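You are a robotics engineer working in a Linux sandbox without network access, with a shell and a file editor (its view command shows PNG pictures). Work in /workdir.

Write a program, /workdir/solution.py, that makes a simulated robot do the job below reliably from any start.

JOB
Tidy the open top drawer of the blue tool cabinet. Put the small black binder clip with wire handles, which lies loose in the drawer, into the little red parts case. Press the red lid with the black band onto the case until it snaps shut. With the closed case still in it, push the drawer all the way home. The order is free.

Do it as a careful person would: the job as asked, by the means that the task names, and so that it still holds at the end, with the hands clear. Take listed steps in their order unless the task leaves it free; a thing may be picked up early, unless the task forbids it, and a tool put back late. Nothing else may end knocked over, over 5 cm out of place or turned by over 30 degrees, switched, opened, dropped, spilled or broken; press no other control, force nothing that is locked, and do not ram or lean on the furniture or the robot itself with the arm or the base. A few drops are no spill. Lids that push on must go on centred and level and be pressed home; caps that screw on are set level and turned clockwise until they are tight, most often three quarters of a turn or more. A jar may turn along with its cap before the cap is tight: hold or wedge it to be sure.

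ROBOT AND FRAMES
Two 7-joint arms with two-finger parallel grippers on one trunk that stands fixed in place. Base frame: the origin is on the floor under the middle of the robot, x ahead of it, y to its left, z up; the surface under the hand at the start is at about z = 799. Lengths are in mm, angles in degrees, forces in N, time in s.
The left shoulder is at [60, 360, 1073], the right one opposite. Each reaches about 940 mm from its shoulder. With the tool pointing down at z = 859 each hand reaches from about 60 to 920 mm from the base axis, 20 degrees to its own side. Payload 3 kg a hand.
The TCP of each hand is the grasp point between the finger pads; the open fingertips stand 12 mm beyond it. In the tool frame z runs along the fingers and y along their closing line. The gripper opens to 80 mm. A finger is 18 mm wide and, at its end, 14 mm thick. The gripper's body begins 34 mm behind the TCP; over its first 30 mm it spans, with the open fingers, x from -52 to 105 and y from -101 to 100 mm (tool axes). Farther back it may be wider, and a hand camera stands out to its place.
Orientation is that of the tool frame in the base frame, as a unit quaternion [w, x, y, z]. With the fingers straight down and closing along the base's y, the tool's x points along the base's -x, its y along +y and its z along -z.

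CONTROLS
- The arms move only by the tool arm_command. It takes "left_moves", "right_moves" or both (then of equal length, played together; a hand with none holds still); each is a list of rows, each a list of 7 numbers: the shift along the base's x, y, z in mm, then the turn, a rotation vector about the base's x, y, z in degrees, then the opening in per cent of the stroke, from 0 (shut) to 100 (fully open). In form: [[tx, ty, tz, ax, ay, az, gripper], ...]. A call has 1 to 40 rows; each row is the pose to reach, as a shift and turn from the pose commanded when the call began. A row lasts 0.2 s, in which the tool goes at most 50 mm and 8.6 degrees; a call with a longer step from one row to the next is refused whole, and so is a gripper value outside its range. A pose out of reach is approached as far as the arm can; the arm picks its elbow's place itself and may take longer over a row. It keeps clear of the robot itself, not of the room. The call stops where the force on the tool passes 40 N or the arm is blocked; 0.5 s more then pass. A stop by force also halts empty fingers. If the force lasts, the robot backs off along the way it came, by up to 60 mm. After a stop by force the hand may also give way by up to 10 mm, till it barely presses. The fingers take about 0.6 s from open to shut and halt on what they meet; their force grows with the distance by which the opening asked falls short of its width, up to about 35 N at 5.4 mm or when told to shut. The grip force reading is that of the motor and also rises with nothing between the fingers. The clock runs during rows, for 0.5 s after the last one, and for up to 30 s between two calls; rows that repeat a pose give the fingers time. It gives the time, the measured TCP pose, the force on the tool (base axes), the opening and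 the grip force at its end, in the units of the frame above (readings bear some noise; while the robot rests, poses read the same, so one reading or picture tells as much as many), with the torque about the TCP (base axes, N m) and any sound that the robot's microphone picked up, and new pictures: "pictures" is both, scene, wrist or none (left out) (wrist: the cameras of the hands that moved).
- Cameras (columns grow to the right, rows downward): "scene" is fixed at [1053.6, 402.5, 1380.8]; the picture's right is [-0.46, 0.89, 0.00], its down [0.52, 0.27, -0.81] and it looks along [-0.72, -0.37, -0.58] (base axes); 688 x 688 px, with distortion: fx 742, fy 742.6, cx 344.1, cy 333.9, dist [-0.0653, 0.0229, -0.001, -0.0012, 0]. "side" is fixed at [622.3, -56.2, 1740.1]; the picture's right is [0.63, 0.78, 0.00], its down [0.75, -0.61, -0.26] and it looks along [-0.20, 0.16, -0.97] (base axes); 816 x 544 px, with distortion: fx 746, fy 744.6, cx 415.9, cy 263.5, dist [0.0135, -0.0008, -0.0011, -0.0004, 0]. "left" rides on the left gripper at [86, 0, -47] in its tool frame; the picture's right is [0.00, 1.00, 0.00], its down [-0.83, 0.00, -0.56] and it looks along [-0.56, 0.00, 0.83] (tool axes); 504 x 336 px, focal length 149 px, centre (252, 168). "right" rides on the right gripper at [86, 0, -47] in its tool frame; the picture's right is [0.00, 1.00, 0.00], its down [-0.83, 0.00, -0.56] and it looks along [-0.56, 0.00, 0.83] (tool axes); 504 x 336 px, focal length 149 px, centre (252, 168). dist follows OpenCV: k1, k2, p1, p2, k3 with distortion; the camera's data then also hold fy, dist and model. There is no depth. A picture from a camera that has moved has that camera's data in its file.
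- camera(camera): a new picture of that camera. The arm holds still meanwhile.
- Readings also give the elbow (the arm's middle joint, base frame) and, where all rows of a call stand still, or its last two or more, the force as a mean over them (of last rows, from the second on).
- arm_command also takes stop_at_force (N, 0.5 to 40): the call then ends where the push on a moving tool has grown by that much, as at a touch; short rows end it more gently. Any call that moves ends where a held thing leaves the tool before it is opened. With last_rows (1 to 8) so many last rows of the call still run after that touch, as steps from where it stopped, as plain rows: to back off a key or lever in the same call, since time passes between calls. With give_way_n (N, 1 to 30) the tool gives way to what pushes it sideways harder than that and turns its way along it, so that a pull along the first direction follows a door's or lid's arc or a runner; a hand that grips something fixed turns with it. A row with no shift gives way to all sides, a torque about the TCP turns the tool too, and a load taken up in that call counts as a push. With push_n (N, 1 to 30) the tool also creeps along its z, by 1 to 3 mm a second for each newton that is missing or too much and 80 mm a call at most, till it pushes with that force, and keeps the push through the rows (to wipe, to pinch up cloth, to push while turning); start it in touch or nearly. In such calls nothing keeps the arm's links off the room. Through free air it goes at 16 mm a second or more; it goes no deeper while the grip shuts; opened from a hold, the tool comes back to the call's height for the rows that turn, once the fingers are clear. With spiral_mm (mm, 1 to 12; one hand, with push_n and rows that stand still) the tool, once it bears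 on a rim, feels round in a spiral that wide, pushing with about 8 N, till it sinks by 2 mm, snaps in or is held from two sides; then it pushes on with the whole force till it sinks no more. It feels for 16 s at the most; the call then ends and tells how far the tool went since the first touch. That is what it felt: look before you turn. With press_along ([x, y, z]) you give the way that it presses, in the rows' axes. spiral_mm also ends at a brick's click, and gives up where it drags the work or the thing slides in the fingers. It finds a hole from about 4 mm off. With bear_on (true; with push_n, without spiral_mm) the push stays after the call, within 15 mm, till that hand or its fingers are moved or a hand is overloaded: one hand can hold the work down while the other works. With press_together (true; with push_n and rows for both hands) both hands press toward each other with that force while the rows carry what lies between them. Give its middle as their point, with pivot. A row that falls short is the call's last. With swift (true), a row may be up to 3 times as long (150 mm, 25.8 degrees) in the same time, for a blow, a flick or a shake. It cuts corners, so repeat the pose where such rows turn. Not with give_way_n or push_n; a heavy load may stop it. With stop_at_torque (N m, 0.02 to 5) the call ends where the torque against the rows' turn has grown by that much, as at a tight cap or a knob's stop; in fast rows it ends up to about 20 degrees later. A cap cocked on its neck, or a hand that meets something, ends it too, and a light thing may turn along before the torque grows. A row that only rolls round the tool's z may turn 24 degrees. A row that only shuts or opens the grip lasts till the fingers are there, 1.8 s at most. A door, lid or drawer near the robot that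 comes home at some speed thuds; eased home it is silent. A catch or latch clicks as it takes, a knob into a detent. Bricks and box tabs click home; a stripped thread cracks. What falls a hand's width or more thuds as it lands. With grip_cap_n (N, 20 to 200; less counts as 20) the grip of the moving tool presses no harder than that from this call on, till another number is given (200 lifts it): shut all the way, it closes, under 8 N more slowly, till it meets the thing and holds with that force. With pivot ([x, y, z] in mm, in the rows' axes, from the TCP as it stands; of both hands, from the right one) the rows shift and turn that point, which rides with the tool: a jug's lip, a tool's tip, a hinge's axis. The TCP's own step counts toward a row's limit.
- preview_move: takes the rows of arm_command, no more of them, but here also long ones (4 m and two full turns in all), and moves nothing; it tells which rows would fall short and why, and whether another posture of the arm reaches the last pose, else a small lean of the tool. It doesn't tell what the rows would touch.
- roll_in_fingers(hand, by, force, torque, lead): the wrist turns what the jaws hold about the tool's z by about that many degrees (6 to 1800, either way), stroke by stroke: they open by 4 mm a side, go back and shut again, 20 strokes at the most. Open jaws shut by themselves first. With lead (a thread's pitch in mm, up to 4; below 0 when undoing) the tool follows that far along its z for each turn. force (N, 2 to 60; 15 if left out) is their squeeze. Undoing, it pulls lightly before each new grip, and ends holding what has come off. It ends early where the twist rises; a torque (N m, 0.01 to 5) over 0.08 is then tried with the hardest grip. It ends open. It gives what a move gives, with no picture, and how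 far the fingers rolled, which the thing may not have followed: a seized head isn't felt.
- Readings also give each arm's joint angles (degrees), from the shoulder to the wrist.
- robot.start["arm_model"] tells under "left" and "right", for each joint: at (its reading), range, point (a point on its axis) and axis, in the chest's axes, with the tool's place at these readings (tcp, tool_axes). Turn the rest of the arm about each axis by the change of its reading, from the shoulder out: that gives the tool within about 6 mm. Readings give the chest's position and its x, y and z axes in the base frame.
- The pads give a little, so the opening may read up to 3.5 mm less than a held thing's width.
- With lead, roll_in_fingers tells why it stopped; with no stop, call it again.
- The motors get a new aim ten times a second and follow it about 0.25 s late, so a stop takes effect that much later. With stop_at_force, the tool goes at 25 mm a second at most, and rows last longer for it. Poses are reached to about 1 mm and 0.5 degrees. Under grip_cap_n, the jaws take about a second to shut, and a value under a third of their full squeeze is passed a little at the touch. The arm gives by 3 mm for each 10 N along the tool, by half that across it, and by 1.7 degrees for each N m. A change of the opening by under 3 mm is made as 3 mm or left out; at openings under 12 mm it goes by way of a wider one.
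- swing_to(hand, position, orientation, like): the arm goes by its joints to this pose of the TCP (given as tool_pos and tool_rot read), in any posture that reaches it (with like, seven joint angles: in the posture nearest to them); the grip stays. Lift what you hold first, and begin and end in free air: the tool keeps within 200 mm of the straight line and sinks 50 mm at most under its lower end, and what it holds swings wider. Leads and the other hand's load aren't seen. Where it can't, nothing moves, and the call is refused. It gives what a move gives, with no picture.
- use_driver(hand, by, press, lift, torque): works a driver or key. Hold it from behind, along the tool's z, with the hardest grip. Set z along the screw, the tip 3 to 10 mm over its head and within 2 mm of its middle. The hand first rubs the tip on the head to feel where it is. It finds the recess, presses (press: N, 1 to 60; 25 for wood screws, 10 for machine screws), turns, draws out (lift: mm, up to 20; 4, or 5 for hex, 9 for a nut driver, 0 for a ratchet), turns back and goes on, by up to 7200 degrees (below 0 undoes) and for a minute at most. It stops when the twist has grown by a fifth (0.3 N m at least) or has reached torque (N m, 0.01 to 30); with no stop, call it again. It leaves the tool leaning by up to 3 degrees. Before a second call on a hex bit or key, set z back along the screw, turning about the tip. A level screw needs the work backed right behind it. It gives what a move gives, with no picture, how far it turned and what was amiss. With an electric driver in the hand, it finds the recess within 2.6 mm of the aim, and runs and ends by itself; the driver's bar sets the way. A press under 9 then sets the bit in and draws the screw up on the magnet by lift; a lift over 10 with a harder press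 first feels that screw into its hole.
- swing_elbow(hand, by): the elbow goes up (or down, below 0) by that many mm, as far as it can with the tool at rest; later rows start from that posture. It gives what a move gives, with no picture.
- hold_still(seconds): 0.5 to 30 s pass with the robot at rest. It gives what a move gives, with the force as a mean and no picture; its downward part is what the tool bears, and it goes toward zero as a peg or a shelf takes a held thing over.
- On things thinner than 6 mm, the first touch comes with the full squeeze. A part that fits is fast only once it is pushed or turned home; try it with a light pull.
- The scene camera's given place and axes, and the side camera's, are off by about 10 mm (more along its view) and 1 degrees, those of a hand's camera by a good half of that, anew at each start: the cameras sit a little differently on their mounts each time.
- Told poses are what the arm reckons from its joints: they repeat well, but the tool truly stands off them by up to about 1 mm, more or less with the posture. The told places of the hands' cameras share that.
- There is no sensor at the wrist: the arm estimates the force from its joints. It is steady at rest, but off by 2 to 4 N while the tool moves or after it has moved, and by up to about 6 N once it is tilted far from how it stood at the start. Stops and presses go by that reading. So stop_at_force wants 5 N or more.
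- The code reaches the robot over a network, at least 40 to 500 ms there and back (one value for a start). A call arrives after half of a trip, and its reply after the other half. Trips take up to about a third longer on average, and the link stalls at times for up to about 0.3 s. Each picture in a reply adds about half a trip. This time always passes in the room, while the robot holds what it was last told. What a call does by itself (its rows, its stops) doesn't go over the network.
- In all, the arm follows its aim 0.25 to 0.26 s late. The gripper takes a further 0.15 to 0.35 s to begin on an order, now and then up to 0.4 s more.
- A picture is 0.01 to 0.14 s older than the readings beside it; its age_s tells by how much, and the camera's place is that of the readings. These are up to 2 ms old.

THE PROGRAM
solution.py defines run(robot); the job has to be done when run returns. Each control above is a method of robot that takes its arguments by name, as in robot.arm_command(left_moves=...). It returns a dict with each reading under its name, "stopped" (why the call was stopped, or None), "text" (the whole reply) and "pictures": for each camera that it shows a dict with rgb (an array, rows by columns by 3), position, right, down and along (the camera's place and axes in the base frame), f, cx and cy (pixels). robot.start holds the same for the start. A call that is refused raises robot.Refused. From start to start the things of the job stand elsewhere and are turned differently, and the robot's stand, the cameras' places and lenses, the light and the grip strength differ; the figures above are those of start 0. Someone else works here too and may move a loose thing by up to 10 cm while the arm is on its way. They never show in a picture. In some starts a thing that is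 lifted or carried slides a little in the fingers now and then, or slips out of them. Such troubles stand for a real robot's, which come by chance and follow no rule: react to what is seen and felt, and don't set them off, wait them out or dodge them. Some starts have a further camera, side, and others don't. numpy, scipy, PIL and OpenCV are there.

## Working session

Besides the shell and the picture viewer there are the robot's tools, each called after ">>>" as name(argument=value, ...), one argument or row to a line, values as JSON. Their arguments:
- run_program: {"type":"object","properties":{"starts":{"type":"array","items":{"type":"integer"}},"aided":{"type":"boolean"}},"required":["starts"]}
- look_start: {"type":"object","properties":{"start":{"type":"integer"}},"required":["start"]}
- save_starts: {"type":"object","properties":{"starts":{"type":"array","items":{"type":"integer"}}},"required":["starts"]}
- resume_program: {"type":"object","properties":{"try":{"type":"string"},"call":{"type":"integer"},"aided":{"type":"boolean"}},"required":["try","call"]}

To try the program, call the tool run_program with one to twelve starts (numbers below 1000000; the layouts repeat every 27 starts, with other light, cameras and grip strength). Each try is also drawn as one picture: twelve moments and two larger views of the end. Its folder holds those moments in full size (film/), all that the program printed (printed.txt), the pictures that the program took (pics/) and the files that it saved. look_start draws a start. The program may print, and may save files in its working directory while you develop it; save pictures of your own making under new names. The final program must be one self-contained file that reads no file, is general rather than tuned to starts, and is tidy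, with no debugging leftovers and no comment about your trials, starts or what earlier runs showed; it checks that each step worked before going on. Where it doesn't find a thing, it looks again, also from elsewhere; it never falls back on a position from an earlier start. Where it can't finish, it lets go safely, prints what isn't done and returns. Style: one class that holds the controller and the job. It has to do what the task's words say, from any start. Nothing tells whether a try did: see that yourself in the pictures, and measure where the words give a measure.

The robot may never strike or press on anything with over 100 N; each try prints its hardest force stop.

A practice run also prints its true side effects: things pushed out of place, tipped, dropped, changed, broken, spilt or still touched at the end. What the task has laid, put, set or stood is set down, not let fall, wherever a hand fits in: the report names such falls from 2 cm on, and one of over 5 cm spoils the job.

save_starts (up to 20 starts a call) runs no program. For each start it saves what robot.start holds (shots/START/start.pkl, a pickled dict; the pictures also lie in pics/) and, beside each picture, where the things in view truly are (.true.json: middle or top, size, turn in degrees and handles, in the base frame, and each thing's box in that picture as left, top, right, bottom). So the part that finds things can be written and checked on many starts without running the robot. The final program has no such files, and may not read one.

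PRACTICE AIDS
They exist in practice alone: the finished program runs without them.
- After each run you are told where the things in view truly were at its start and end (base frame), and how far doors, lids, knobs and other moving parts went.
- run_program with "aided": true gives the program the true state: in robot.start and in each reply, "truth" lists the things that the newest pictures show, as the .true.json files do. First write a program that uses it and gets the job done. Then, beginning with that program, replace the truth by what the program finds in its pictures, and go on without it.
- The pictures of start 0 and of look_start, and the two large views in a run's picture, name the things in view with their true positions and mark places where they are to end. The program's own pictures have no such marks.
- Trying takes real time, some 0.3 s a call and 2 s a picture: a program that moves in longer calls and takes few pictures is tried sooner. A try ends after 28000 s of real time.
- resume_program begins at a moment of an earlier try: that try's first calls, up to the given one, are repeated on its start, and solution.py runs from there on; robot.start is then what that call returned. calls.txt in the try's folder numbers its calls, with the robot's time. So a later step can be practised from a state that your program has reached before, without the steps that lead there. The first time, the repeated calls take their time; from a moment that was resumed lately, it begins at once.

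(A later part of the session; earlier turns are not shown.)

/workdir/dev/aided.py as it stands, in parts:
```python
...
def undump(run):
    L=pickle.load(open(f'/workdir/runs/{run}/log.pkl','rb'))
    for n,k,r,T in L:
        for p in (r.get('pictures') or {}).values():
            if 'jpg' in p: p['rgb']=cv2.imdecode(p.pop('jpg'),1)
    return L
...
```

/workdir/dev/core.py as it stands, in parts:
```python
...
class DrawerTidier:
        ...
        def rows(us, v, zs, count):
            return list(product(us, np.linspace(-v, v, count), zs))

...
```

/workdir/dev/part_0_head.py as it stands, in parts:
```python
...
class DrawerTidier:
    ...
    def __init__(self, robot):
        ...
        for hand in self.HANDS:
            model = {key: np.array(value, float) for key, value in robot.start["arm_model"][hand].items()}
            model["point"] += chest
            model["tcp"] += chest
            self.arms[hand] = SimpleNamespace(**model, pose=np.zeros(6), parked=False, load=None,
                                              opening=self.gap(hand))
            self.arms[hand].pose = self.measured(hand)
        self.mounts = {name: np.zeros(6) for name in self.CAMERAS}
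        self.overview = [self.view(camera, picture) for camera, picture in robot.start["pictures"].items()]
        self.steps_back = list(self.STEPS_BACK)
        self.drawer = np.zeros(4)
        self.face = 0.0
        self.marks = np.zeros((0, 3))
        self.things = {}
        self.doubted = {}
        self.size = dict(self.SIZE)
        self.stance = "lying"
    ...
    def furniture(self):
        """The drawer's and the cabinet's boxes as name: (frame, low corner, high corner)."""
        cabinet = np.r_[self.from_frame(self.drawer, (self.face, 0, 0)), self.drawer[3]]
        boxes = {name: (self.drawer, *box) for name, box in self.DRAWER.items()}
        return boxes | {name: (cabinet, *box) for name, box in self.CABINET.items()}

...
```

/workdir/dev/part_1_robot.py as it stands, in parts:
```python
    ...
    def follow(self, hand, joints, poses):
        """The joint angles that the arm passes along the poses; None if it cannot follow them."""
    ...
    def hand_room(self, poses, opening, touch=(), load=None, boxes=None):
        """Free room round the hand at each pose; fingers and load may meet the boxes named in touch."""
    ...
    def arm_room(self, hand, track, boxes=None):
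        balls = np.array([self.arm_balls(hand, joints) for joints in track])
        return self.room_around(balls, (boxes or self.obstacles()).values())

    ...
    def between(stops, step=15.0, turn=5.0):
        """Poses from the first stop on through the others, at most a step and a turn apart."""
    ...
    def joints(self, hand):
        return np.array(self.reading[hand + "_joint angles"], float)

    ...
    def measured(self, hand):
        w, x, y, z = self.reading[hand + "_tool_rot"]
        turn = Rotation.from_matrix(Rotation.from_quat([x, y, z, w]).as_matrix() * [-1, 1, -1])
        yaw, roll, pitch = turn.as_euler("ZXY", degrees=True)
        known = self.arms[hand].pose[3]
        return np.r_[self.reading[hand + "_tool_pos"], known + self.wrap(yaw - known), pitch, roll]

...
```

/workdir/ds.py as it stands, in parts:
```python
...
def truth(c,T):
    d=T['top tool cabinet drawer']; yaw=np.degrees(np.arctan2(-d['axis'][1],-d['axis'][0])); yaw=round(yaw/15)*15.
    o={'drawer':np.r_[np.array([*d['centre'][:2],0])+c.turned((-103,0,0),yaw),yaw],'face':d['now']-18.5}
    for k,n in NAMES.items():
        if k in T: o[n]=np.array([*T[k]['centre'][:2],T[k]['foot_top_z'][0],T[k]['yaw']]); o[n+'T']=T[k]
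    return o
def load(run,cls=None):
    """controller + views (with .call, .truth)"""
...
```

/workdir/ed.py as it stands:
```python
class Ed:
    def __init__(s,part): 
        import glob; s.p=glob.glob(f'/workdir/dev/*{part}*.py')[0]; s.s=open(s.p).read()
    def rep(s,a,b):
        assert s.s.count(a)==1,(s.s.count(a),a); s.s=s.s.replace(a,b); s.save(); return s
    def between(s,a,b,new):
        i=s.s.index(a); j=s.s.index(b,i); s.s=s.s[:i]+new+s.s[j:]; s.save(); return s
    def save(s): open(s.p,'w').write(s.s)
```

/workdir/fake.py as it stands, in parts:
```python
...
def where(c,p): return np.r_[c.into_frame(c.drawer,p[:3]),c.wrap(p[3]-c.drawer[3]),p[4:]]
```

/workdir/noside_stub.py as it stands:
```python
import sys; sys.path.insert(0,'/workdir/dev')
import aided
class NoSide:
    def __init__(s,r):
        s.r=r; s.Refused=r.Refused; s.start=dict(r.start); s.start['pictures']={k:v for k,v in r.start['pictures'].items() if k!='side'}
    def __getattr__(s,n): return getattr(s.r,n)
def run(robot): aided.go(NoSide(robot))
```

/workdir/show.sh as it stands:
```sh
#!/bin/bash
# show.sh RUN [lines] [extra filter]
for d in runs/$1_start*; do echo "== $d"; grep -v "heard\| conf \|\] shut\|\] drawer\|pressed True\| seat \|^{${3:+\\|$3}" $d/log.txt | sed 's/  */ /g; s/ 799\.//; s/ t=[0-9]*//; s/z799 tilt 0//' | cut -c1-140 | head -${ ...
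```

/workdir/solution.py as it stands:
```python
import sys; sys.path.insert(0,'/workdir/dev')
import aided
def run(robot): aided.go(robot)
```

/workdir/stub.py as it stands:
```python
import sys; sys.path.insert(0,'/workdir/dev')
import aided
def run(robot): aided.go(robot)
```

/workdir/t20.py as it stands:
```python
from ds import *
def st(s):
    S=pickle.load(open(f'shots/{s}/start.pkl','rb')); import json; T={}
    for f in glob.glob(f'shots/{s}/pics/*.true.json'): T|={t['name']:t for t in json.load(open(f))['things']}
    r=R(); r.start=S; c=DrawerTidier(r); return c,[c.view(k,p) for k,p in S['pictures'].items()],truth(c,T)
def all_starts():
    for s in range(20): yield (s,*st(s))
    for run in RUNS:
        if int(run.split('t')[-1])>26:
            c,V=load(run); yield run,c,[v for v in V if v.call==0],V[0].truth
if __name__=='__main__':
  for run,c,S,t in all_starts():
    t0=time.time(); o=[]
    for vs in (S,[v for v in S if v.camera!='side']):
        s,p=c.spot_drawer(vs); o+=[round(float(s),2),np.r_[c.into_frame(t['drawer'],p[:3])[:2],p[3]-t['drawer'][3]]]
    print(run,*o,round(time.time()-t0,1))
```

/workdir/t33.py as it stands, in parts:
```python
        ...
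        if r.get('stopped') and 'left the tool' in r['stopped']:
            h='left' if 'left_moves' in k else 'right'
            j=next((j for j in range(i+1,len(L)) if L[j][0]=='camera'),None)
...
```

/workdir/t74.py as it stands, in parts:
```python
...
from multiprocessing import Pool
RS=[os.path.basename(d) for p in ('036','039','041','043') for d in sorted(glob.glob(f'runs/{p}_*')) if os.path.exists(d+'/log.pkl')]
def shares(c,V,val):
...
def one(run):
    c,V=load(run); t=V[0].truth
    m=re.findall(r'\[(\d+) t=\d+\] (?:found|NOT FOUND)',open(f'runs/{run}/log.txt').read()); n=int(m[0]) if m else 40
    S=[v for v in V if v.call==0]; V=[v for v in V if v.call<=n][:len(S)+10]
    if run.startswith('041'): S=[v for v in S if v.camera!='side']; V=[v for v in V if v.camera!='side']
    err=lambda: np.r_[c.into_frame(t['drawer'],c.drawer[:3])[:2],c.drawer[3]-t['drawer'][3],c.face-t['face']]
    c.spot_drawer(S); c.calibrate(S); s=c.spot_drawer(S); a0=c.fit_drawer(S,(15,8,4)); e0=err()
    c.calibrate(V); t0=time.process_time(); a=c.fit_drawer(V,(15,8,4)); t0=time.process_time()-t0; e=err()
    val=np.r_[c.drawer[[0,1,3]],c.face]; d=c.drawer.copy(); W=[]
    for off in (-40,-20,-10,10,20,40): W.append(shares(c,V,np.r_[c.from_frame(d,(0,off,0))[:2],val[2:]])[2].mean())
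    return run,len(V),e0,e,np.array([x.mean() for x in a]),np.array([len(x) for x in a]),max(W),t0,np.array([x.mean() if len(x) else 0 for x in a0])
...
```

```bash
cd /workdir; ./show.sh 049 14; cp noside_stub.py solution.py
```

```text
== runs/049_start1
[0] shares 4 [72 70 19 79] err [3. 4.6] 308
[6] shares 8 [86 76 64 83] err [1.2 1.2] 311
[31] shares 17 [75 74 70 86] err [ 0.3 -0.8] 312
[33] found lid [ 131.2 -150. 90. ] 0.90 err [-1 0 0] 
[35] found case [ 216.2 -104.8 87.7] 1.02 err [-1 0 1] 
[49] found clip [ 79.5 158. 174. ] lying 0.43 z799 err [ 0 1 -3] 
[49] surveyed [457.9 107.2 0. -45.1] 312 12 home [ 217.1 -105.1 87.5]
[52] drag lid [ 131.2 -150. 90. ] left [ 131.2 -150. 824.5 60. 0. 0. ] open 0.0 by [-6.9 39.4 0. ]
[69] found lid [ 125.1 -109.5 90.1] 0.83 err [0 0 0] 
[69] pick case left [ 214.4 -148.3 838. -2.3 0. 0. ] w 3
Setback: the case does not lie where it was expected
[82] OPEN WIDER True 350 370.3
[82] pick case left [248.9 -85.5 838. -3.5 0. 0. ] w 3
[89] set down [ 215.1 -148.5 838. -2.5 0. 0. ]
== runs/049_start25
[0] shares 4 [64 63 7 71] err [ 1.1 -1.3] 310
[6] shares 8 [81 82 48 81] err [-0. -2.2] 312
[29] shares 18 [80 81 71 85] err [-0.6 -1.1] 312
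[31] found lid [ 131.6 -149.8 90.1] 0.86 err [-1 -1 0] 
[33] NOT FOUND case 0.27 
[41] found case [ 204.5 -214.3 79.7] 1.02 err [-1 0 0] 
[50] found clip [261.4 89.5 -30. ] lying 0.39 z799 err [ 0 -1 -2] 
[50] surveyed [347.4 -1.1 0. 0. ] 312 12 home [ 214.4 -154.8 79.5]
[58] OPEN WIDER True 351 371.0
[58] pick clip left [251.6 73.2 815.4 45. -10. 0. ] w 32
[75] in case True done 0.43 0.15 0.23 z802 [803.0, 820.0]
[75] pick lid left [ 131.6 -149.8 814. -89.9 0. 0. ] w 52
[99] found lid [ 197.3 -213.6 79.5] 0.87 err [-1 -1 -1] z839 tilt 0
[99] pick case right [ 197.3 -213.6 833. -100.5 0. 0. ] w 50
== runs/049_start26
[0] shares 4 [71 68 57 83] err [4.4 0.1] 313
[25] shares 14 [87 62 49 85] err [-0.2 -0.4] 312
[27] found lid [ 131.6 -151.7 90.2] 0.86 err [-1 -2 0] 
[29] found case [114.4 37.8 41.4] 1.02 err [-1 -3 0] 
[41] found clip [137.5 258. 92. ] lying 0.51 z799 err [1 0 1] 
[41] surveyed [297.8 -50.1 0. -0.1] 312 11 home [114.4 40. 41.4]
[41] drag clip [137.5 258. 92. ] left [170.5 255.6 819.9 -90. 44. 0. ] open 80.0 by [ 17.4 -98.5 0. ]
[67] found clip [153.5 161. 90. ] lying 0.49 0.30 0.17 z799 err [ 0 1 -1] 
[67] pick clip right [172.5 161. 815.4 0. 10. 0. ] w 32
[84] in case True done 0.38 0.12 0.21 z802 [803.0, 820.0]
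[84] pick lid right [ 131.6 -151.7 814. 90.2 0. 0. ] w 52
[108] found lid [116. 37.4 41.5] 0.86 err [-1 -2 0] z839 tilt 0
The job is done.
== runs/049_start350
[0] shares 4 [66 49 38 78] err [-0.6 -0.5] 312
[25] shares 14 [70 45 59 86] err [0.2 0.6] 312
[27] found lid [ 130.6 -149.3 89.9] 0.86 err [-1 1 0] 
[29] found case [113.4 40.4 41.2] 1.02 err [-1 1 0] 
[41] found clip [135.5 259. 90. ] lying 0.45 z799 err [-1 2 -1] 
[41] surveyed [298.2 -49.3 0. -0.1] 312 12 home [114.6 39.9 41.2]
[41] drag clip [135.5 259. 90. ] left [168.5 257.1 819.9 -90. 44. 0. ] open 80.0 by [ 17.4 -98.5 0. ]
[65] found clip [153.5 161. 88. ] lying 0.61 0.24 0.18 z799 err [ 0 1 -2] 
[65] pick clip left [172.5 160.3 815.4 -2. 10. 0. ] w 32
[82] in case True done 0.48 0.20 0.22 z802 [803.0, 820.0]
[82] pick lid left [ 130.6 -149.3 814. -90.1 0. 0. ] w 52
[105] found lid [113.5 43.5 40.4] 0.85 err [2 1 0] z839 tilt 0
The job is done.
```

>>> run_program(
  starts=[20,323,1084,10,1117,1159],
  aided=true,
)

```text
start 20: the program ran to its end; ended at 346 s after 165 calls; force stops 0; side effects: none; picture: runs/050_start20/film.png
truly, at the start (base frame, mm): binder clip middle [416.0, 79.0, 807.0], turned 80.0 degrees; red fuse case middle [425.0, 233.0, 819.0], turned -137.0 degrees; top tool cabinet drawer middle [451.0, 0.0, 841.0], slid to 330.0 (shut 0.0, open 375.0); lab oven heat dial middle [649.0, -160.0, 1032.0], turned to -0.0 degrees (shut 0.0, open 270.0); lab oven door middle [666.0, -3.0, 1315.0], turned to 0.0 degrees (shut 0.0, open 110.0); fuse case lid middle [480.0, -150.0, 806.0], turned 90.0 degrees
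truly, at the end (base frame, mm): binder clip middle [766.0, 238.0, 811.0], turned -64.0 degrees; red fuse case middle [755.0, 232.0, 819.0], turned -154.0 degrees; top tool cabinet drawer middle [781.0, 0.0, 841.0], slid to 0.0 (shut 0.0, open 375.0); lab oven heat dial middle [649.0, -160.0, 1032.0], turned to -0.0 degrees (shut 0.0, open 270.0); fuse case lid middle [755.0, 232.0, 846.0], turned -154.0 degrees; second tool cabinet drawer middle [781.0, 0.0, 694.0], slid to 0.0 (shut 0.0, open 375.0); lab oven door middle [666.0, -3.0, 1315.0], turned to 0.0 degrees (shut 0.0, open 110.0); third tool cabinet drawer middle [781.0, 0.0, 547.0], slid to 0.0 (shut 0.0, open 375.0)
truly, parts that move: top tool cabinet drawer slides from 0 (shut) to 375 (open) mm: 330 at the start, 0 to 330 on the way, 0 at the end; lab oven heat dial turns from 0 (shut) to 270 (open) degrees: -0 at the start, -0 to -0 on the way, -0 at the end; lab oven door turns from 0 (shut) to 110 (open) degrees: 0 at the start, 0 to 0 on the way, 0 at the end; second tool cabinet drawer slides from 0 (shut) to 375 (open) mm: 0 at the start, 0 to 0 on the way, 0 at the end; third tool cabinet drawer slides from 0 (shut) to 375 (open) mm: 0 at the start, 0 to 0 on the way, 0 at the end
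The job is done. | setbacks 1 leant 0 cpu 48 s

start 323: the program ran to its end; ended at 281 s after 134 calls; force stops 0; side effects: none; picture: runs/050_start323/film.png
truly, at the start (base frame, mm): binder clip middle [435.0, 208.0, 807.0], turned 91.0 degrees; red fuse case middle [413.0, -10.0, 819.0], turned 41.0 degrees; top tool cabinet drawer middle [401.0, -50.0, 841.0], slid to 330.0 (shut 0.0, open 375.0); lab oven heat dial middle [599.0, -210.0, 1032.0], turned to 0.0 degrees (shut 0.0, open 270.0); lab oven door middle [616.0, -53.0, 1315.0], turned to 0.0 degrees (shut 0.0, open 110.0); fuse case lid middle [430.0, -200.0, 806.0], turned 90.0 degrees
truly, at the end (base frame, mm): binder clip middle [741.0, -19.0, 811.0], turned 135.0 degrees; red fuse case middle [750.0, -9.0, 819.0], turned 41.0 degrees; top tool cabinet drawer middle [731.0, -50.0, 841.0], slid to 0.0 (shut 0.0, open 375.0); lab oven heat dial middle [599.0, -210.0, 1032.0], turned to 0.0 degrees (shut 0.0, open 270.0); fuse case lid middle [750.0, -9.0, 846.0], turned 41.0 degrees; second tool cabinet drawer middle [731.0, -50.0, 694.0], slid to 0.0 (shut 0.0, open 375.0); lab oven door middle [616.0, -53.0, 1315.0], turned to 0.0 degrees (shut 0.0, open 110.0); third tool cabinet drawer middle [731.0, -50.0, 547.0], slid to 0.0 (shut 0.0, open 375.0)
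truly, parts that move: top tool cabinet drawer slides from 0 (shut) to 375 (open) mm: 330 at the start, 0 to 330 on the way, 0 at the end; lab oven heat dial turns from 0 (shut) to 270 (open) degrees: 0 at the start, 0 to 0 on the way, 0 at the end; lab oven door turns from 0 (shut) to 110 (open) degrees: 0 at the start, 0 to 0 on the way, 0 at the end; second tool cabinet drawer slides from 0 (shut) to 375 (open) mm: 0 at the start, 0 to 0 on the way, 0 at the end; third tool cabinet drawer slides from 0 (shut) to 375 (open) mm: 0 at the start, 0 to 0 on the way, 0 at the end
The job is done. | setbacks 1 leant 0 cpu 37 s

start 1084: the program ran to its end; ended at 594 s after 300 calls; force stops 0; side effects: none; picture: runs/050_start1084/film.png
truly, at the start (base frame, mm): binder clip middle [367.0, 166.0, 807.0], turned 21.0 degrees; red fuse case middle [536.0, -74.0, 819.0], turned -10.0 degrees; top tool cabinet drawer middle [401.0, 50.0, 841.0], slid to 330.0 (shut 0.0, open 375.0); lab oven heat dial middle [599.0, -110.0, 1032.0], turned to -0.0 degrees (shut 0.0, open 270.0); lab oven door middle [616.0, 47.0, 1315.0], turned to 0.0 degrees (shut 0.0, open 110.0); fuse case lid middle [430.0, -100.0, 806.0], turned 90.0 degrees
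truly, at the end (base frame, mm): binder clip middle [882.0, -75.0, 811.0], turned -100.0 degrees; red fuse case middle [878.0, -74.0, 819.0], turned -9.0 degrees; top tool cabinet drawer middle [731.0, 50.0, 841.0], slid to 0.0 (shut 0.0, open 375.0); lab oven heat dial middle [599.0, -110.0, 1032.0], turned to -0.0 degrees (shut 0.0, open 270.0); second tool cabinet drawer middle [731.0, 50.0, 694.0], slid to 0.0 (shut 0.0, open 375.0); fuse case lid middle [878.0, -74.0, 846.0], turned -9.0 degrees; lab oven door middle [616.0, 47.0, 1315.0], turned to 0.0 degrees (shut 0.0, open 110.0); third tool cabinet drawer middle [731.0, 50.0, 547.0], slid to 0.0 (shut 0.0, open 375.0)
truly, parts that move: top tool cabinet drawer slides from 0 (shut) to 375 (open) mm: 330 at the start, -0 to 369.8 on the way, 0 at the end; lab oven heat dial turns from 0 (shut) to 270 (open) degrees: -0 at the start, -0 to -0 on the way, -0 at the end; lab oven door turns from 0 (shut) to 110 (open) degrees: 0 at the start, 0 to 0 on the way, 0 at the end; second tool cabinet drawer slides from 0 (shut) to 375 (open) mm: 0 at the start, 0 to 0 on the way, 0 at the end; third tool cabinet drawer slides from 0 (shut) to 375 (open) mm: 0 at the start, 0 to 0 on the way, 0 at the end
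The job is done. | setbacks 3 leant 0 cpu 104 s

start 10: the program ran to its end; ended at 231 s after 99 calls; force stops 0; side effects: none; picture: runs/050_start10/film.png
truly, at the start (base frame, mm): binder clip middle [563.0, 136.0, 807.0], turned -147.0 degrees; red fuse case middle [517.0, -62.0, 819.0], turned -129.0 degrees; top tool cabinet drawer middle [401.0, -50.0, 841.0], slid to 330.0 (shut 0.0, open 375.0); lab oven heat dial middle [599.0, -210.0, 1032.0], turned to -0.0 degrees (shut 0.0, open 270.0); lab oven door middle [616.0, -53.0, 1315.0], turned to 0.0 degrees (shut 0.0, open 110.0); fuse case lid middle [430.0, -200.0, 806.0], turned 90.0 degrees
truly, at the end (base frame, mm): binder clip middle [847.0, -65.0, 811.0], turned 141.0 degrees; red fuse case middle [852.0, -62.0, 819.0], turned -129.0 degrees; top tool cabinet drawer middle [731.0, -50.0, 841.0], slid to 0.0 (shut 0.0, open 375.0); lab oven heat dial middle [599.0, -210.0, 1032.0], turned to -0.0 degrees (shut 0.0, open 270.0); second tool cabinet drawer middle [731.0, -50.0, 694.0], slid to 0.0 (shut 0.0, open 375.0); fuse case lid middle [852.0, -62.0, 846.0], turned 51.0 degrees; lab oven door middle [616.0, -53.0, 1315.0], turned to 0.0 degrees (shut 0.0, open 110.0); third tool cabinet drawer middle [731.0, -50.0, 547.0], slid to 0.0 (shut 0.0, open 375.0)
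truly, parts that move: top tool cabinet drawer slides from 0 (shut) to 375 (open) mm: 330 at the start, 0 to 371.6 on the way, 0 at the end; lab oven heat dial turns from 0 (shut) to 270 (open) degrees: -0 at the start, -0 to -0 on the way, -0 at the end; lab oven door turns from 0 (shut) to 110 (open) degrees: 0 at the start, 0 to 0 on the way, 0 at the end; second tool cabinet drawer slides from 0 (shut) to 375 (open) mm: 0 at the start, 0 to 0 on the way, 0 at the end; third tool cabinet drawer slides from 0 (shut) to 375 (open) mm: 0 at the start, 0 to 0 on the way, 0 at the end
The job is done. | setbacks 0 leant 0 cpu 31 s

start 1117: the program ran to its end; ended at 196 s after 101 calls; force stops 0; side effects: none; picture: runs/050_start1117/film.png
truly, at the start (base frame, mm): binder clip middle [563.0, 136.0, 807.0], turned -147.0 degrees; red fuse case middle [517.0, -62.0, 819.0], turned -129.0 degrees; top tool cabinet drawer middle [401.0, -50.0, 841.0], slid to 330.0 (shut 0.0, open 375.0); lab oven heat dial middle [599.0, -210.0, 1032.0], turned to -0.0 degrees (shut 0.0, open 270.0); lab oven door middle [616.0, -53.0, 1315.0], turned to 0.0 degrees (shut 0.0, open 110.0); fuse case lid middle [430.0, -200.0, 806.0], turned 90.0 degrees
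truly, at the end (base frame, mm): binder clip middle [838.0, -65.0, 811.0], turned 139.0 degrees; red fuse case middle [844.0, -58.0, 819.0], turned -130.0 degrees; top tool cabinet drawer middle [731.0, -50.0, 841.0], slid to -0.0 (shut 0.0, open 375.0); lab oven heat dial middle [599.0, -210.0, 1032.0], turned to -0.0 degrees (shut 0.0, open 270.0); second tool cabinet drawer middle [731.0, -50.0, 694.0], slid to 0.0 (shut 0.0, open 375.0); fuse case lid middle [844.0, -58.0, 846.0], turned 51.0 degrees; lab oven door middle [616.0, -53.0, 1315.0], turned to 0.0 degrees (shut 0.0, open 110.0); third tool cabinet drawer middle [731.0, -50.0, 547.0], slid to 0.0 (shut 0.0, open 375.0)
truly, parts that move: top tool cabinet drawer slides from 0 (shut) to 375 (open) mm: 330 at the start, -0 to 370.2 on the way, -0 at the end; lab oven heat dial turns from 0 (shut) to 270 (open) degrees: -0 at the start, -0 to -0 on the way, -0 at the end; lab oven door turns from 0 (shut) to 110 (open) degrees: 0 at the start, 0 to 0 on the way, 0 at the end; second tool cabinet drawer slides from 0 (shut) to 375 (open) mm: 0 at the start, 0 to 0 on the way, 0 at the end; third tool cabinet drawer slides from 0 (shut) to 375 (open) mm: 0 at the start, 0 to 0 on the way, 0 at the end
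The job is done. | setbacks 0 leant 0 cpu 29 s

start 1159: the program ran to its end; ended at 297 s after 150 calls; force stops 0; side effects: none; picture: runs/050_start1159/film.png
truly, at the start (base frame, mm): binder clip middle [609.0, 89.0, 807.0], turned -28.0 degrees; red fuse case middle [562.0, -155.0, 819.0], turned 80.0 degrees; top tool cabinet drawer middle [451.0, 0.0, 841.0], slid to 330.0 (shut 0.0, open 375.0); lab oven heat dial middle [649.0, -160.0, 1032.0], turned to -0.0 degrees (shut 0.0, open 270.0); lab oven door middle [666.0, -3.0, 1315.0], turned to 0.0 degrees (shut 0.0, open 110.0); fuse case lid middle [480.0, -150.0, 806.0], turned 90.0 degrees
truly, at the end (base frame, mm): binder clip middle [885.0, -151.0, 811.0], turned -20.0 degrees; red fuse case middle [886.0, -156.0, 819.0], turned 70.0 degrees; top tool cabinet drawer middle [781.0, 0.0, 841.0], slid to 0.0 (shut 0.0, open 375.0); lab oven heat dial middle [649.0, -160.0, 1032.0], turned to 0.3 degrees (shut 0.0, open 270.0); second tool cabinet drawer middle [781.0, 0.0, 694.0], slid to 0.0 (shut 0.0, open 375.0); fuse case lid middle [886.0, -156.0, 846.0], turned 70.0 degrees; lab oven door middle [666.0, -3.0, 1315.0], turned to 0.0 degrees (shut 0.0, open 110.0); third tool cabinet drawer middle [781.0, 0.0, 547.0], slid to 0.0 (shut 0.0, open 375.0)
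truly, parts that move: top tool cabinet drawer slides from 0 (shut) to 375 (open) mm: 330 at the start, 0 to 330 on the way, 0 at the end; lab oven heat dial turns from 0 (shut) to 270 (open) degrees: -0 at the start, -0 to 0.9 on the way, 0.3 at the end; lab oven door turns from 0 (shut) to 110 (open) degrees: 0 at the start, 0 to 0 on the way, 0 at the end; second tool cabinet drawer slides from 0 (shut) to 375 (open) mm: 0 at the start, 0 to 0 on the way, 0 at the end; third tool cabinet drawer slides from 0 (shut) to 375 (open) mm: 0 at the start, 0 to 0 on the way, 0 at the end
The job is done. | setbacks 3 leant 0 cpu 41 s
```

```bash
cd /workdir; cp stub.py solution.py; grep -ah shares runs/050_*/log.txt | sed 's/  */ /g; s/ t=[0-9]*//' | paste -sd' ' | fold -w 200; for r in 1159 1084; do echo == $r; grep -av "heard\| conf \|shares\| seat " runs/050_start$r/log.txt | sed 's/  */ /g; s/ 799\.//; s/ t=[0-9]*//; s/z799 tilt 0//' | cut -c1-130; done; cat t7.py | head -20
```

```text
[0] shares 3 [28 0 64 80] err [13.4 -1.8] 298 [5] shares 6 [85 82 62 74] err [-0.4 -0.7] 311 [28] shares 16 [77 81 52 79] err [0.9 1. ] 310 [0] shares 3 [39 78 44 76] err [-0.8 -1.1] 316 [25] shares 1
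3 [70 71 66 89] err [ 0.2 -0.1] 313 [0] shares 3 [66 0 52 59] err [-1.7 2.1] 308 [5] shares 6 [82 87 64 83] err [ 0.1 -1.4] 312 [28] shares 16 [81 89 77 89] err [0.5 1.4] 311 [0] shares 3 [41 6 27 55]
 err [0.6 1.1] 309 [5] shares 6 [53 61 50 50] err [-0.9 -0.3] 311 [28] shares 16 [55 60 39 58] err [ 1.3 -0.7] 311 [0] shares 3 [72 18 40 78] err [2.9 1.8] 309 [5] shares 6 [82 82 82 84] err [0.2 2.3]
 312 [28] shares 16 [75 83 81 87] err [-0.6 0. ] 312 [0] shares 3 [74 55 36 67] err [-3.6 -3.4] 310 [23] shares 13 [84 56 70 83] err [-0.2 -0.3] 311
== 1159
[5] drawer [347.1 -0.5 0. 0.1] 311
[30] found lid [ 131.2 -148.9 89.9] 0.84 err [1 0 0] 
[34] found case [ 212.7 -154.2 79.6] 1.02 err [0 0 0] 
[45] found clip [259.9 88.4 -30. ] lying 0.47 z799 err [ 0 -1 -2] 
[45] surveyed [349.3 -0.9 0. 0.1] 311 16 home [ 213.7 -155.4 79.6]
[45] drag lid [ 131.2 -148.9 89.9] left [ 131.2 -148.9 824.5 -30. 0. 0. ] open 0.0 by [-6.9 39.4 0. ]
[60] found lid [ 122.5 -111. 90. ] 0.86 err [ 0 -2 0] 
[60] pick case left [ 220.6 -111.4 838. -10.4 0. 0. ] w 3
[67] set down [ 216.9 -114.6 838. -20.4 0. 0. ]
[76] found case [ 202. -156.1 69.4] 1.02 err [-1 -1 0] 
[76] pick clip left [ 248.7 70.7 816.9 -135. 30. 0. ] w 32
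[94] in case True done 0.35 0.14 0.26 z802 [803.0, 820.0]
[94] pick lid left [ 122.5 -111. 814. -90. 0. 0. ] w 52
[112] pressed True [-0.3 0.1 -0.1]
Setback: the left hand fell short of its goal
Setback: the left hand fell short of its goal
[119] found lid [ 202.3 -156.3 70. ] 0.86 err [ 0 -1 0] z839 tilt 0
[119] shut
[124] DOUBT case 0.86 err [ 0 -1 0] 
Setback: the case is no longer where it was
[126] NOT FOUND case 0.00 
[129] NOT FOUND case 0.00 
[131] NOT FOUND case 0.00 
[133] NOT FOUND case 0.00 
[135] NOT FOUND case 0.00 
[139] found case [ 202.2 -156.2 70.1] 0.86 err [ 0 -1 0] 
[139] shut
[144] DOUBT case 0.86 err [ 0 -1 0] 
The job is done.
== 1084
[0] drawer [297.2 48.3 0. 0.3] 316
[27] found lid [ 131.3 -150. 90. ] 0.87 err [0 0 0] 
[29] found case [ 237.2 -124. 170.6] 1.02 err [0 0 1] 
[40] found clip [ 69.1 117.3 20. ] lying 0.52 z799 err [ 0 1 -1] 
[40] surveyed [298.2 49.8 0. 0. ] 313 12 home [ 238. -124.2 170.3]
[47] OPEN WIDER True 351 369.8
[47] drag clip [ 69.1 117.3 20. ] left [ 58.7 130.4 818.9 -180. -15. 0. ] open 0.0 by [ 76.6 -64.3 0. ]
[73] found clip [142.5 52. 20. ] lying 0.46 0.15 0.17 z799 err [ 0 0 -1] 
[73] pick clip right [148.7 35.1 814. 110. 0. 0. ] w 32
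 [81] !! stopped in row 10 (right hand): the held thing left the tool; the commanded pose is now the measured one
Setback: what the right hand held has slipped out
[86] in case False 0.98 [797.0, 851.0]
[95] found clip [208.9 10.1 -36. ] standing 0.25 0.49 0.25 z799 err [ 1 4 -4] z797 tilt 97
[95] drag clip [208.9 10.1 -36. ] right [190.1 -15.8 851. 45. 0. 0. ] open 0.0 by [36.4 50.2 0. ]
[107] in case False 1.00 [799.0, 816.0]
[120] found clip [240.9 44.9 -46. ] lying 0.51 0.34 0.16 z799 err [ 0 0 -1] 
[120] pick clip left [ 227.9 32.4 814. -136. 0. 0. ] w 32
 [128] !! stopped in row 4 (left hand): the held thing left the tool; the commanded pose is now the measured one
Setback: what the left hand held has slipped out
[133] in case False 1.03 [797.0, 851.0]
[143] found clip [230.5 18. 134. ] standing 0.26 0.52 0.25 z799 err [ 3 3 -168] z797 tilt 97
[143] drag clip [230.5 18. 134. ] left [253.5 40.2 851. -30. 0. 0. ] open 0.0 by [-44.6 -43.1 0. ]
[158] in case False 0.96 [786.0, 816.0]
[168] found clip [194.6 -4.2 120. ] lying 0.54 0.20 0.18 z799 err [ 0 1 177] z786 tilt 166
[168] pick clip right [210.2 4.8 814. 30. 0. 0. ] w 32
 [176] !! stopped in row 6 (right hand): the held thing left the tool; the commanded pose is now the measured one
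Setback: what the right hand held has slipped out
[185] in case False 0.96 [797.0, 851.0]
[194] found clip [219.2 -58.4 88. ] standing 0.30 0.52 0.26 z799 err [ 2 0 -175] z797 tilt 97
[194] drag clip [219.2 -58.4 88. ] left [ 192.5 -66.1 852.9 -120. 15. 0. ] open 0.0 by [57.1 24.2 0. ]
[207] in case False 1.00 [799.0, 816.0]
[220] found clip [261. -63. -98.] lying 0.45 0.20 0.14 z799 err [-1 1 0] 
[220] OPEN WIDER False 351 369.8
[220] drag clip [261. -63. -98.] right [234.2 -41.5 817. 60. 0. 0. ] open 80.0 by [-65.8 23.9 0. ]
[238] in case False 1.03 [799.0, 816.0]
[248] found clip [196.8 -38. -96. ] lying 0.56 0.30 0.16 z799 err [0 1 2] 
[248] pick clip left [177.9 -36. 815.4 174. 10. 0. ] w 32
[266] in case True done 0.45 0.12 0.19 z802 [803.0, 820.0]
[266] pick lid left [ 131.3 -152.1 816.4 -90. 20. 0. ] w 52
[283] pressed True [0.1 0.2 0.4]
[289] found lid [ 236.4 -123.8 170.7] 0.90 err [1 0 0] z839 tilt 0
[289] shut
The job is done.
import pickle,sys,numpy as np
sys.path.insert(0,'dev')
np.set_printoptions(precision=1,suppress=True,linewidth=200)
run,a,b=sys.argv[1],int(sys.argv[2]),int(sys.argv[3]); h=sys.argv[4] if len(sys.argv)>4 else 'left'
name=sys.argv[5] if len(sys.argv)>5 else 'binder clip'
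L=pickle.load(open(f'runs/{run}/log.pkl','rb'))
for i in range(a,min(b+1,len(L))):
    n,k,r,T=L[i]; t=T.get(name,{})
    if n=='camera': print(i,'camera',k,t.get('centre'),t.get('yaw'),t.get('tilt')); continue
    kk={x:(y if not x.endswith('moves') else (len(y),np.round(y[-1],1).tolist())) for x,y in k.items()}
    print(i,n,kk,'\n    ->',np.array(r[h+'_tool_pos']),'F',np.array(r[h+'_contact_force']),'w',r[h+'_grip_width'],(r.get('stopped') or '')[:50],'|',t.get('centre'),t.get('yaw'),t.get('tilt'),t.get('foot_top_z'))
```

```bash
cd /workdir; cat > t77.py <<'EOF'
from fake import *
run,a,b,h=sys.argv[1],int(sys.argv[2]),int(sys.argv[3]),sys.argv[4]
L=undump(run); r=R(); r.start=L[0][2]; c=DrawerTidier(r); prev=None
for i,(n,k,x,T) in enumerate(L[:b+1]):
    d=T.get('lab oven heat dial',{}).get('now')
    if d!=prev: print('   dial',i,d); prev=d
    if i<a or 'left_tool_pos' not in x or n=='camera': continue
    c.reading=x; t=truth(c,T); c.drawer,c.face=t['drawer'],t['face']; p=c.measured(h); B=c.furniture()
    rooms=sorted((round(float(c.hand_room(p,c.gap(h),boxes={m:B[m]})[0]),1),m) for m in B)[:2]; ar=min((round(float(c.arm_room(h,[c.joints(h)],{m:B[m]})[0]),1),m) for m in B)
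    mv=k.get(h+'_moves')
    print(i,n,(len(mv),np.round(mv[-1]).astype(int).tolist()) if mv else list(k),where(c,p),'F',np.array(x[h+'_contact_force']),'T',np.array(x[h+'_ft_torque']),rooms,ar,c.joints(h).round().astype(int))
EOF
python3 t77.py 050_start1159 94 124 left | sed 's/  */ /g'; python3 - <<'EOF'
import pickle
L=pickle.load(open('/workdir/runs/050_start1159/log.pkl','rb'))
print(L[-1][3]['lab oven heat dial'])
for i in range(112,118): print(i,[l for l in L[i][2]['text'].split('\n') if not l.startswith(('left_','right_','chest','time'))])
EOF
```

```text
 dial 0 -0.0
95 arm_command (8, [-92, 56, -35, 14, 7, -50, 82]) [ 124. -111.8 879.5 -89.9 0.2 0. ] F [ 0.8 -0.4 -0.9] T [ 0.3 -0.1 -0.1] [(23.0, 'panel'), (27.3, 'front wall')] (999.0, 'back wall') [ 51 28 -2 110 1 42 -42]
97 arm_command (2, [0, 1, -36, 0, 0, 0, 82]) [ 124.2 -111.1 843.8 -90. 0.3 0. ] F [ 0.5 -0.1 0.8] T [0.1 0.1 0.1] [(21.2, 'front wall'), (23.2, 'panel')] (999.0, 'back wall') [ 51 31 -2 110 1 39 -42]
99 arm_command (1, [0, 0, -29, 0, 0, 0, 82]) [ 124.7 -110.7 814. -90. 0.3 0. ] F [-0.3 -0.6 0.2] T [ 0.1 -0.1 0.1] [(3.0, 'floor'), (21.7, 'front wall')] (39.1, 'panel') [ 52 35 -3 110 3 36 -43]
100 arm_command (3, [0, 0, 0, 0, 0, 0, 0]) [ 124.6 -110.6 814. -89.8 0.3 0. ] F [-0.3 -0.5 0.1] T [ 0.1 -0.2 0.1] [(3.0, 'floor'), (21.5, 'front wall')] (39.1, 'panel') [ 52 35 -3 110 3 36 -43]
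101 arm_command (5, [0, 0, 55, 0, 0, 0, 0]) [ 124.4 -110.5 869.7 -90. 0.3 0. ] F [ 0.3 0.2 -0.6] T [ 0.1 -0.1 -0.2] [(23.0, 'front wall'), (23.4, 'panel')] (999.0, 'back wall') [ 52 28 -3 110 2 42 -42]
102 arm_command (7, [79, -46, 13, 0, 0, -20, 0]) [ 203.3 -156.4 881.6 -110.4 0.3 0.4] F [-0.2 0.3 -0.8] T [-0.1 -0. -0. ] [(-0.3, 'oven dial'), (5.0, 'oven base')] (70.3, 'oven handle') [ 46 41 1 87 -1 52 -63]
104 arm_command (1, [1, 1, -5, 0, 0, 1, 0]) [ 204.3 -156.8 876.8 -109.7 0.2 0.3] F [ 0.1 -0.8 0.5] T [ 0.1 -0.1 -0. ] [(3.7, 'oven base'), (4.6, 'oven dial')] (73.8, 'oven handle') [ 46 42 1 86 -1 52 -63]
105 arm_command (6, [0, 0, -17, 0, 0, 0, 0]) [ 204.3 -156.8 859.2 -109.8 0.3 0.4] F [0.5 0.3 0.6] T [ 0. -0.1 0.1] [(3.9, 'oven base'), (4.4, 'rail')] (89.4, 'oven handle') [ 46 43 1 86 -1 50 -63]
106 arm_command (1, [0, 0, 1, 0, 0, 0, 0]) [ 204.1 -156.9 860.4 -109.8 0.1 -0.2] F [ 0.8 -0.2 -0.2] T [ 0.1 0. -0. ] [(2.9, 'oven base'), (3.5, 'rail')] (53.7, 'oven dial') [ 46 43 1 86 -1 51 -63]
107 arm_command (7, [0, 0, -14, 0, 0, 0, 0]) [ 204. -157. 855.6 -109.8 0.1 -0.2] F [ 0.9 -0.6 0.7] T [0.2 0. 0.1] [(3.0, 'oven base'), (3.6, 'rail')] (54.2, 'oven dial') [ 46 44 1 86 -1 51 -63]
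108 arm_command (4, [0, 0, -3, 0, 0, 0, 0]) [ 204.4 -156.8 855.5 -109.8 0.1 0.1] F [ 0.3 -0.8 5.1] T [0.2 0. 0.1] [(3.1, 'oven base'), (3.6, 'rail')] (92.6, 'oven handle') [ 46 44 1 86 -1 50 -63]
109 arm_command (5, [0, 0, -3, 0, 0, 0, 0]) [ 204.4 -157.3 855.4 -109.7 0.1 0.1] F [-0.1 1.5 10.2] T [0.3 0.1 0.1] [(3.1, 'oven base'), (3.6, 'rail')] (93.0, 'oven handle') [ 46 44 1 86 -1 50 -63]
110 arm_command (5, [0, 0, -3, 0, 0, 0, 0]) [ 204.3 -157.3 855.3 -109.7 0.1 0.2] F [ 0.8 0.8 14.5] T [0.3 0.1 0.1] [(3.5, 'oven base'), (4.0, 'rail')] (93.0, 'oven handle') [ 46 44 1 86 -1 50 -63]
111 arm_command (5, [0, 0, -3, 0, 0, 0, 0]) [ 204.2 -156.9 854.5 -109.8 0.1 0.1] F [-0.4 1.8 18.5] T [ 0.4 0. -0. ] [(3.3, 'oven base'), (3.8, 'rail')] (53.6, 'oven dial') [ 45 44 1 86 -1 50 -63]
112 arm_command (3, [1, 0, 11, 0, 0, 0, 0]) [ 203.8 -156.4 854.6 -109.8 0.2 -0. ] F [-0.5 -0.4 1.2] T [ 0.1 -0.2 0. ] [(3.6, 'oven base'), (4.1, 'rail')] (94.0, 'oven handle') [ 45 44 1 86 -1 50 -63]
113 arm_command (3, [0, 0, 0, 0, 0, 0, 80]) [ 203.8 -156.4 854.5 -109.8 0.2 -0. ] F [-0.3 -0.6 0.3] T [ 0.1 -0.1 0. ] [(3.6, 'oven base'), (4.1, 'rail')] (94.0, 'oven handle') [ 45 44 1 86 -1 50 -63]
 dial 114 0.9
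114 arm_command (3, [0, 0, 42, 0, 0, 0, 80]) [ 199. -154.4 884.8 -109.9 0.1 -2. ] F [ -5.3 -0.8 -17.8] T [ 0.3 0.6 -0.1] [(0.0, 'oven dial'), (4.6, 'oven base')] (59.3, 'oven dial') [ 45 41 2 86 -1 55 -63]
 dial 115 0.3
115 arm_command (3, [-42, 0, 0, -1, -2, 0, 100]) [ 162. -156.3 897.4 -109.8 -0.1 1.7] F [ 0.2 -0.2 0. ] T [ 0.1 0. -0. ] [(22.7, 'oven dial'), (48.7, 'oven base')] (999.0, 'back wall') [ 47 34 2 96 -3 48 -59]
116 arm_command (13, [-26, 24, 27, 2, 1, -90, 100]) [ 135.8 -132.6 923.6 160. 0.2 0.2] F [ 0.6 -0.4 -0.3] T [ 0.3 -0.1 -0.1] [(50.2, 'oven dial'), (69.0, 'oven base')] (999.0, 'back wall') [ 32 28 19 104 -11 50 -144]
118 arm_command (3, [-4, -24, 14, 0, 0, 20, 100]) [ 131.3 -156.8 937.4 -179.5 -0. 0.2] F [-0.2 0.6 -0.9] T [-0. -0.1 -0.1] [(46.0, 'oven dial'), (65.0, 'oven handle')] (999.0, 'back wall') [ 37 29 16 99 -10 53 -123]
120 arm_command (24, [-198, 144, 31, -29, 4, 164, 0]) [-66.3 -13. 968. -13.6 -20.5 0.1] F [ 1.1 -0.7 -1.1] T [ 0.1 -0.1 -0.1] [(30.4, 'handle'), (45.8, 'panel')] (999.0, 'back wall') [ 34 -17 29 156 -17 26 64]
121 arm_command (2, [-16, 12, 3, 0, -2, 14, 0]) [-82.5 -0.9 970.8 0.1 -22.3 -0. ] F [ 0. -2. -0.9] T [ 0.5 -0.2 0.1] [(40.1, 'handle'), (62.7, 'panel')] (999.0, 'back wall') [ 32 -20 34 157 -17 32 80]
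122 arm_command (4, [0, 0, -50, 0, 0, 0, 0]) [-82.3 -1.4 920.9 -0.1 -21.8 0.2] F [-0.4 -0.9 0.2] T [ 0.1 -0.1 0.1] [(18.6, 'handle'), (53.1, 'panel')] (999.0, 'back wall') [ 23 -12 41 158 -29 25 90]
{'name': 'lab oven heat dial', 'centre': [649.0, -160.0, 1032.0], 'handles': [[650.0, -160.0, 1032.0]], 'moves': 'turns', 'axis': [1.0, 0.0, 0.0], 'pivot': [660.0, -160.0, 1032.0], 'now': 0.3, 'shut_open': [0.0, 270.0]}
112 ["left joints allow a turn about the tool's z of: [170.0, -200.0]"]
113 ["left joints allow a turn about the tool's z of: [170.0, -200.0]"]
114 ["left joints allow a turn about the tool's z of: [160.0, -200.0]"]
115 ["left joints allow a turn about the tool's z of: [170.0, -200.0]"]
116 ["left joints allow a turn about the tool's z of: [90.0, -300.0]"]
117 ['taken']
```

```bash
cd /workdir; cat > t78.py <<'EOF'
"""close calls with the furniture along measured paths (true frame)"""
from fake import *
import os
from collections import defaultdict
runs=[os.path.basename(d) for p in sys.argv[2:] for d in sorted(glob.glob(f'runs/{p}_*')) if os.path.exists(d+'/log.pkl')]
lim=float(sys.argv[1]); mins=[]
for run in runs:
    L=pickle.load(open(f'runs/{run}/log.pkl','rb')); r=R(); r.start=dict(L[0][2]); r.start['pictures']={}; c=DrawerTidier(r); last={h:c.measured(h) for h in c.HANDS}; lj={h:c.joints(h) for h in c.HANDS}; out=[]; m0=99
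    log=open(f'runs/{run}/log.txt').read(); shut=[int(l[1:].split()[0]) for l in log.split('\n') if l.endswith('] shut')]; wide=[int(l[1:].split()[0]) for l in log.split('\n') if 'OPEN WIDER True' in l]
    for i,(n,k,x,T) in enumerate(L):
        if n!='arm_command': continue
        h='left' if 'left_moves' in k else 'right'; c.reading=x; t=truth(c,T); c.drawer,c.face=t['drawer'],t['face']; c.arms[h].pose=last[h]; p=c.measured(h); B=c.furniture(); del B['floor']
        if shut and i>shut[-1] or any(w-9<i<=w for w in wide): B={m:b for m,b in B.items() if m in c.CABINET}
        P=c.between([last[h],p],6,2); last[h]=p
        room,m=min((float(c.hand_room(P,c.gap(h),boxes={m:B[m]}).min()),m) for m in B); m0=min(m0,room)
        ar,am=min((float(c.arm_room(h,[c.joints(h)],{m:B[m]})[0]),m) for m in B)
        F=np.array(x[h+'_contact_force']); mv=k[h+'_moves']
        if room<lim or ar<lim: out.append(f"  {i} {h[0]} {np.round(mv[-1][:3]).astype(int)} {m} {room:.1f} "+(f"ARM {am} {ar:.0f} " if ar<lim else '')+f"F{np.linalg.norm(F):.0f}")
    mins.append(m0); dial=max(abs(T.get('lab oven heat dial',{}).get('now',0)) for *_,T in L)
    if out or dial>0.05: print(run,'dial',dial,*[o.replace('  ',' ') for o in out[:6]],sep=' |')
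print(len(runs),'least room percentiles',np.percentile(mins,[0,10,25,50,75]))
EOF
python3 t78.py 1.0 036 039 041 049 050 | sed 's/  */ /g'
```

```text
036_start82 |dial |0.0 | 104 l [-40 -50 2] oven dial 0.8 F1 | 106 l [ 1 -1 0] oven dial 0.7 F1 | 109 l [ 0 0 42] oven dial -2.6 F2 | 110 l [-46 39 12] oven dial 0.7 F2 | 122 l [ 23 -90 13] oven dial -1.7 F2 | 124 l [ 0 0 -2] oven dial -0.3 F2
036_start84 |dial |0.0 | 77 l [ 0 0 55] rail -1.7 F1 | 81 l [-10 -9 11] rail -1.8 F1
039_start93 |dial |0.0 | 56 r [ 0 0 55] oven door -2.9 F3 | 60 r [-219 -181 214] oven door -1.4 F1
041_start109 |dial |0.0 | 115 l [ 0 0 42] oven dial -3.1 F2 | 116 l [-27 34 0] oven dial 1.0 F2 | 134 l [ 24 -93 13] oven dial -0.4 F2 | 145 l [ 0 0 42] oven dial 0.1 F2
050_start1117 |dial |0.0 | 2 r [-110 0 0] oven handle -9.6 F2
050_start1159 |dial |0.9 | 102 l [ 79 -46 13] oven dial -0.3 F1 | 114 l [ 0 0 42] oven dial 0.0 F19 | 115 l [-42 0 0] oven dial -4.9 F0
39 least room percentiles [-9.6 -2.9 3.2 5.5 8. ]
```

```bash
cd /workdir; cat > t79.py <<'EOF'
from fake import *
import os
KS=sorted(int(k) for k in os.listdir('shots') if os.path.exists(f'shots/{k}/start.pkl')); rows=[]
for k in KS:
    c,V,t=st(k); c.drawer,c.face=t['drawer'],t['face']
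    for h,a in c.arms.items():
        p0=a.pose; p1=p0+c.STEPS_BACK[0]; p2=p1+c.STEPS_BACK[1]; j=c.joints(h)
        P1,P2=c.between([p0,p1],6,2),c.between([p1,p2],6,2); tr=c.follow(h,j,np.vstack([P1,P2]))
        rows.append([k,h=='left',c.hand_room(p0,80)[0],c.hand_room(P1,80).min(),c.hand_room(P2,80).min(),c.arm_room(h,[j])[0],c.arm_room(h,tr).min() if tr else -99])
A=np.array(rows); print(np.percentile(A[:,2:],[0,2,10,50],axis=0)); print('loss',(A[:,3:5]-A[:,2:3]).min(0),(A[:,6]-A[:,5].clip(0,60)).min()); print(A[A[:,2:].min(1)<8])
EOF
python3 t79.py; python3 t77.py 050_start1117 1 3 right | sed 's/  */ /g'
```

```text
[[-13.2  -9.6  19.5 -11.3 -11.3]
 [  0.2   1.4  32.3   6.2   8.1]
 [ 10.8  15.1  49.6  34.1  35.5]
 [ 70.4  74.1 999.  999.  999. ]]
loss [-777.2    0. ] -11.334560170395335
[[   5.     0.     1.5    1.4   51.3   33.    33.2]
 [  12.     0.     7.9   11.2   42.5   45.4   47. ]
 [  13.     0.     0.5    1.2   24.1   -4.3   -2.3]
 [  15.     0.     4.8    8.3   67.9   58.3   59.9]
 [  17.     0.     4.     7.    33.3    6.8    8.6]
 [  18.     1.     3.5    3.5   32.3   35.7   35.6]
 [  22.     1.     9.2   10.1   35.4    3.8    6.3]
 [  23.     1.     2.6    7.    35.7   12.3   14.6]
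 [  53.     0.     1.4    5.8   36.7   24.7   26.1]
 [ 161.     1.    -1.    -0.3   24.1   -4.5   -2.3]
 [1082.     0.     6.3    9.4   38.7   10.2   12.3]
 [1084.     0.    -1.     2.6   56.5   27.9   29.2]
 [1092.     0.     3.5    6.9   35.1   24.3   25.8]
 [1105.     1.     5.3    9.7   38.4   19.3   21. ]
 [1108.     0.    -7.9   -5.8   19.6    3.2    5.2]
 [1111.     0.    -2.2    1.4   50.8   22.4   23.2]
 [1117.     0.   -13.2   -9.6   19.5  -11.3  -11.3]
 [1119.     0.     6.1    7.2   35.4   24.1   25.8]
 [1124.     0.     4.6    8.4   35.9   16.    18. ]
 [1146.     0.     4.7    6.    32.1   30.8   32.3]]
 dial 0 -0.0
1 arm_command ['left_moves', 'stop_at_force'] [ 221.3 -272.4 1099.8 0. 0. 0.1] F [ 0.2 -1. -0.3] T [ 0. -0. -0.1] [(-13.0, 'oven handle'), (27.4, 'oven door')] (-11.3, 'oven handle') [ 0 -16 5 132 2 64 3]
2 arm_command (3, [-110, 0, 0, 0, 20, 0, 100]) [ 111.1 -271.8 1100.2 0.1 19.8 0.1] F [ 1.5 -1.5 -1.3] T [0.1 0.1 0.2] [(21.2, 'oven handle'), (59.3, 'oven door')] (18.5, 'oven handle') [ 0 -23 4 136 3 87 3]
```

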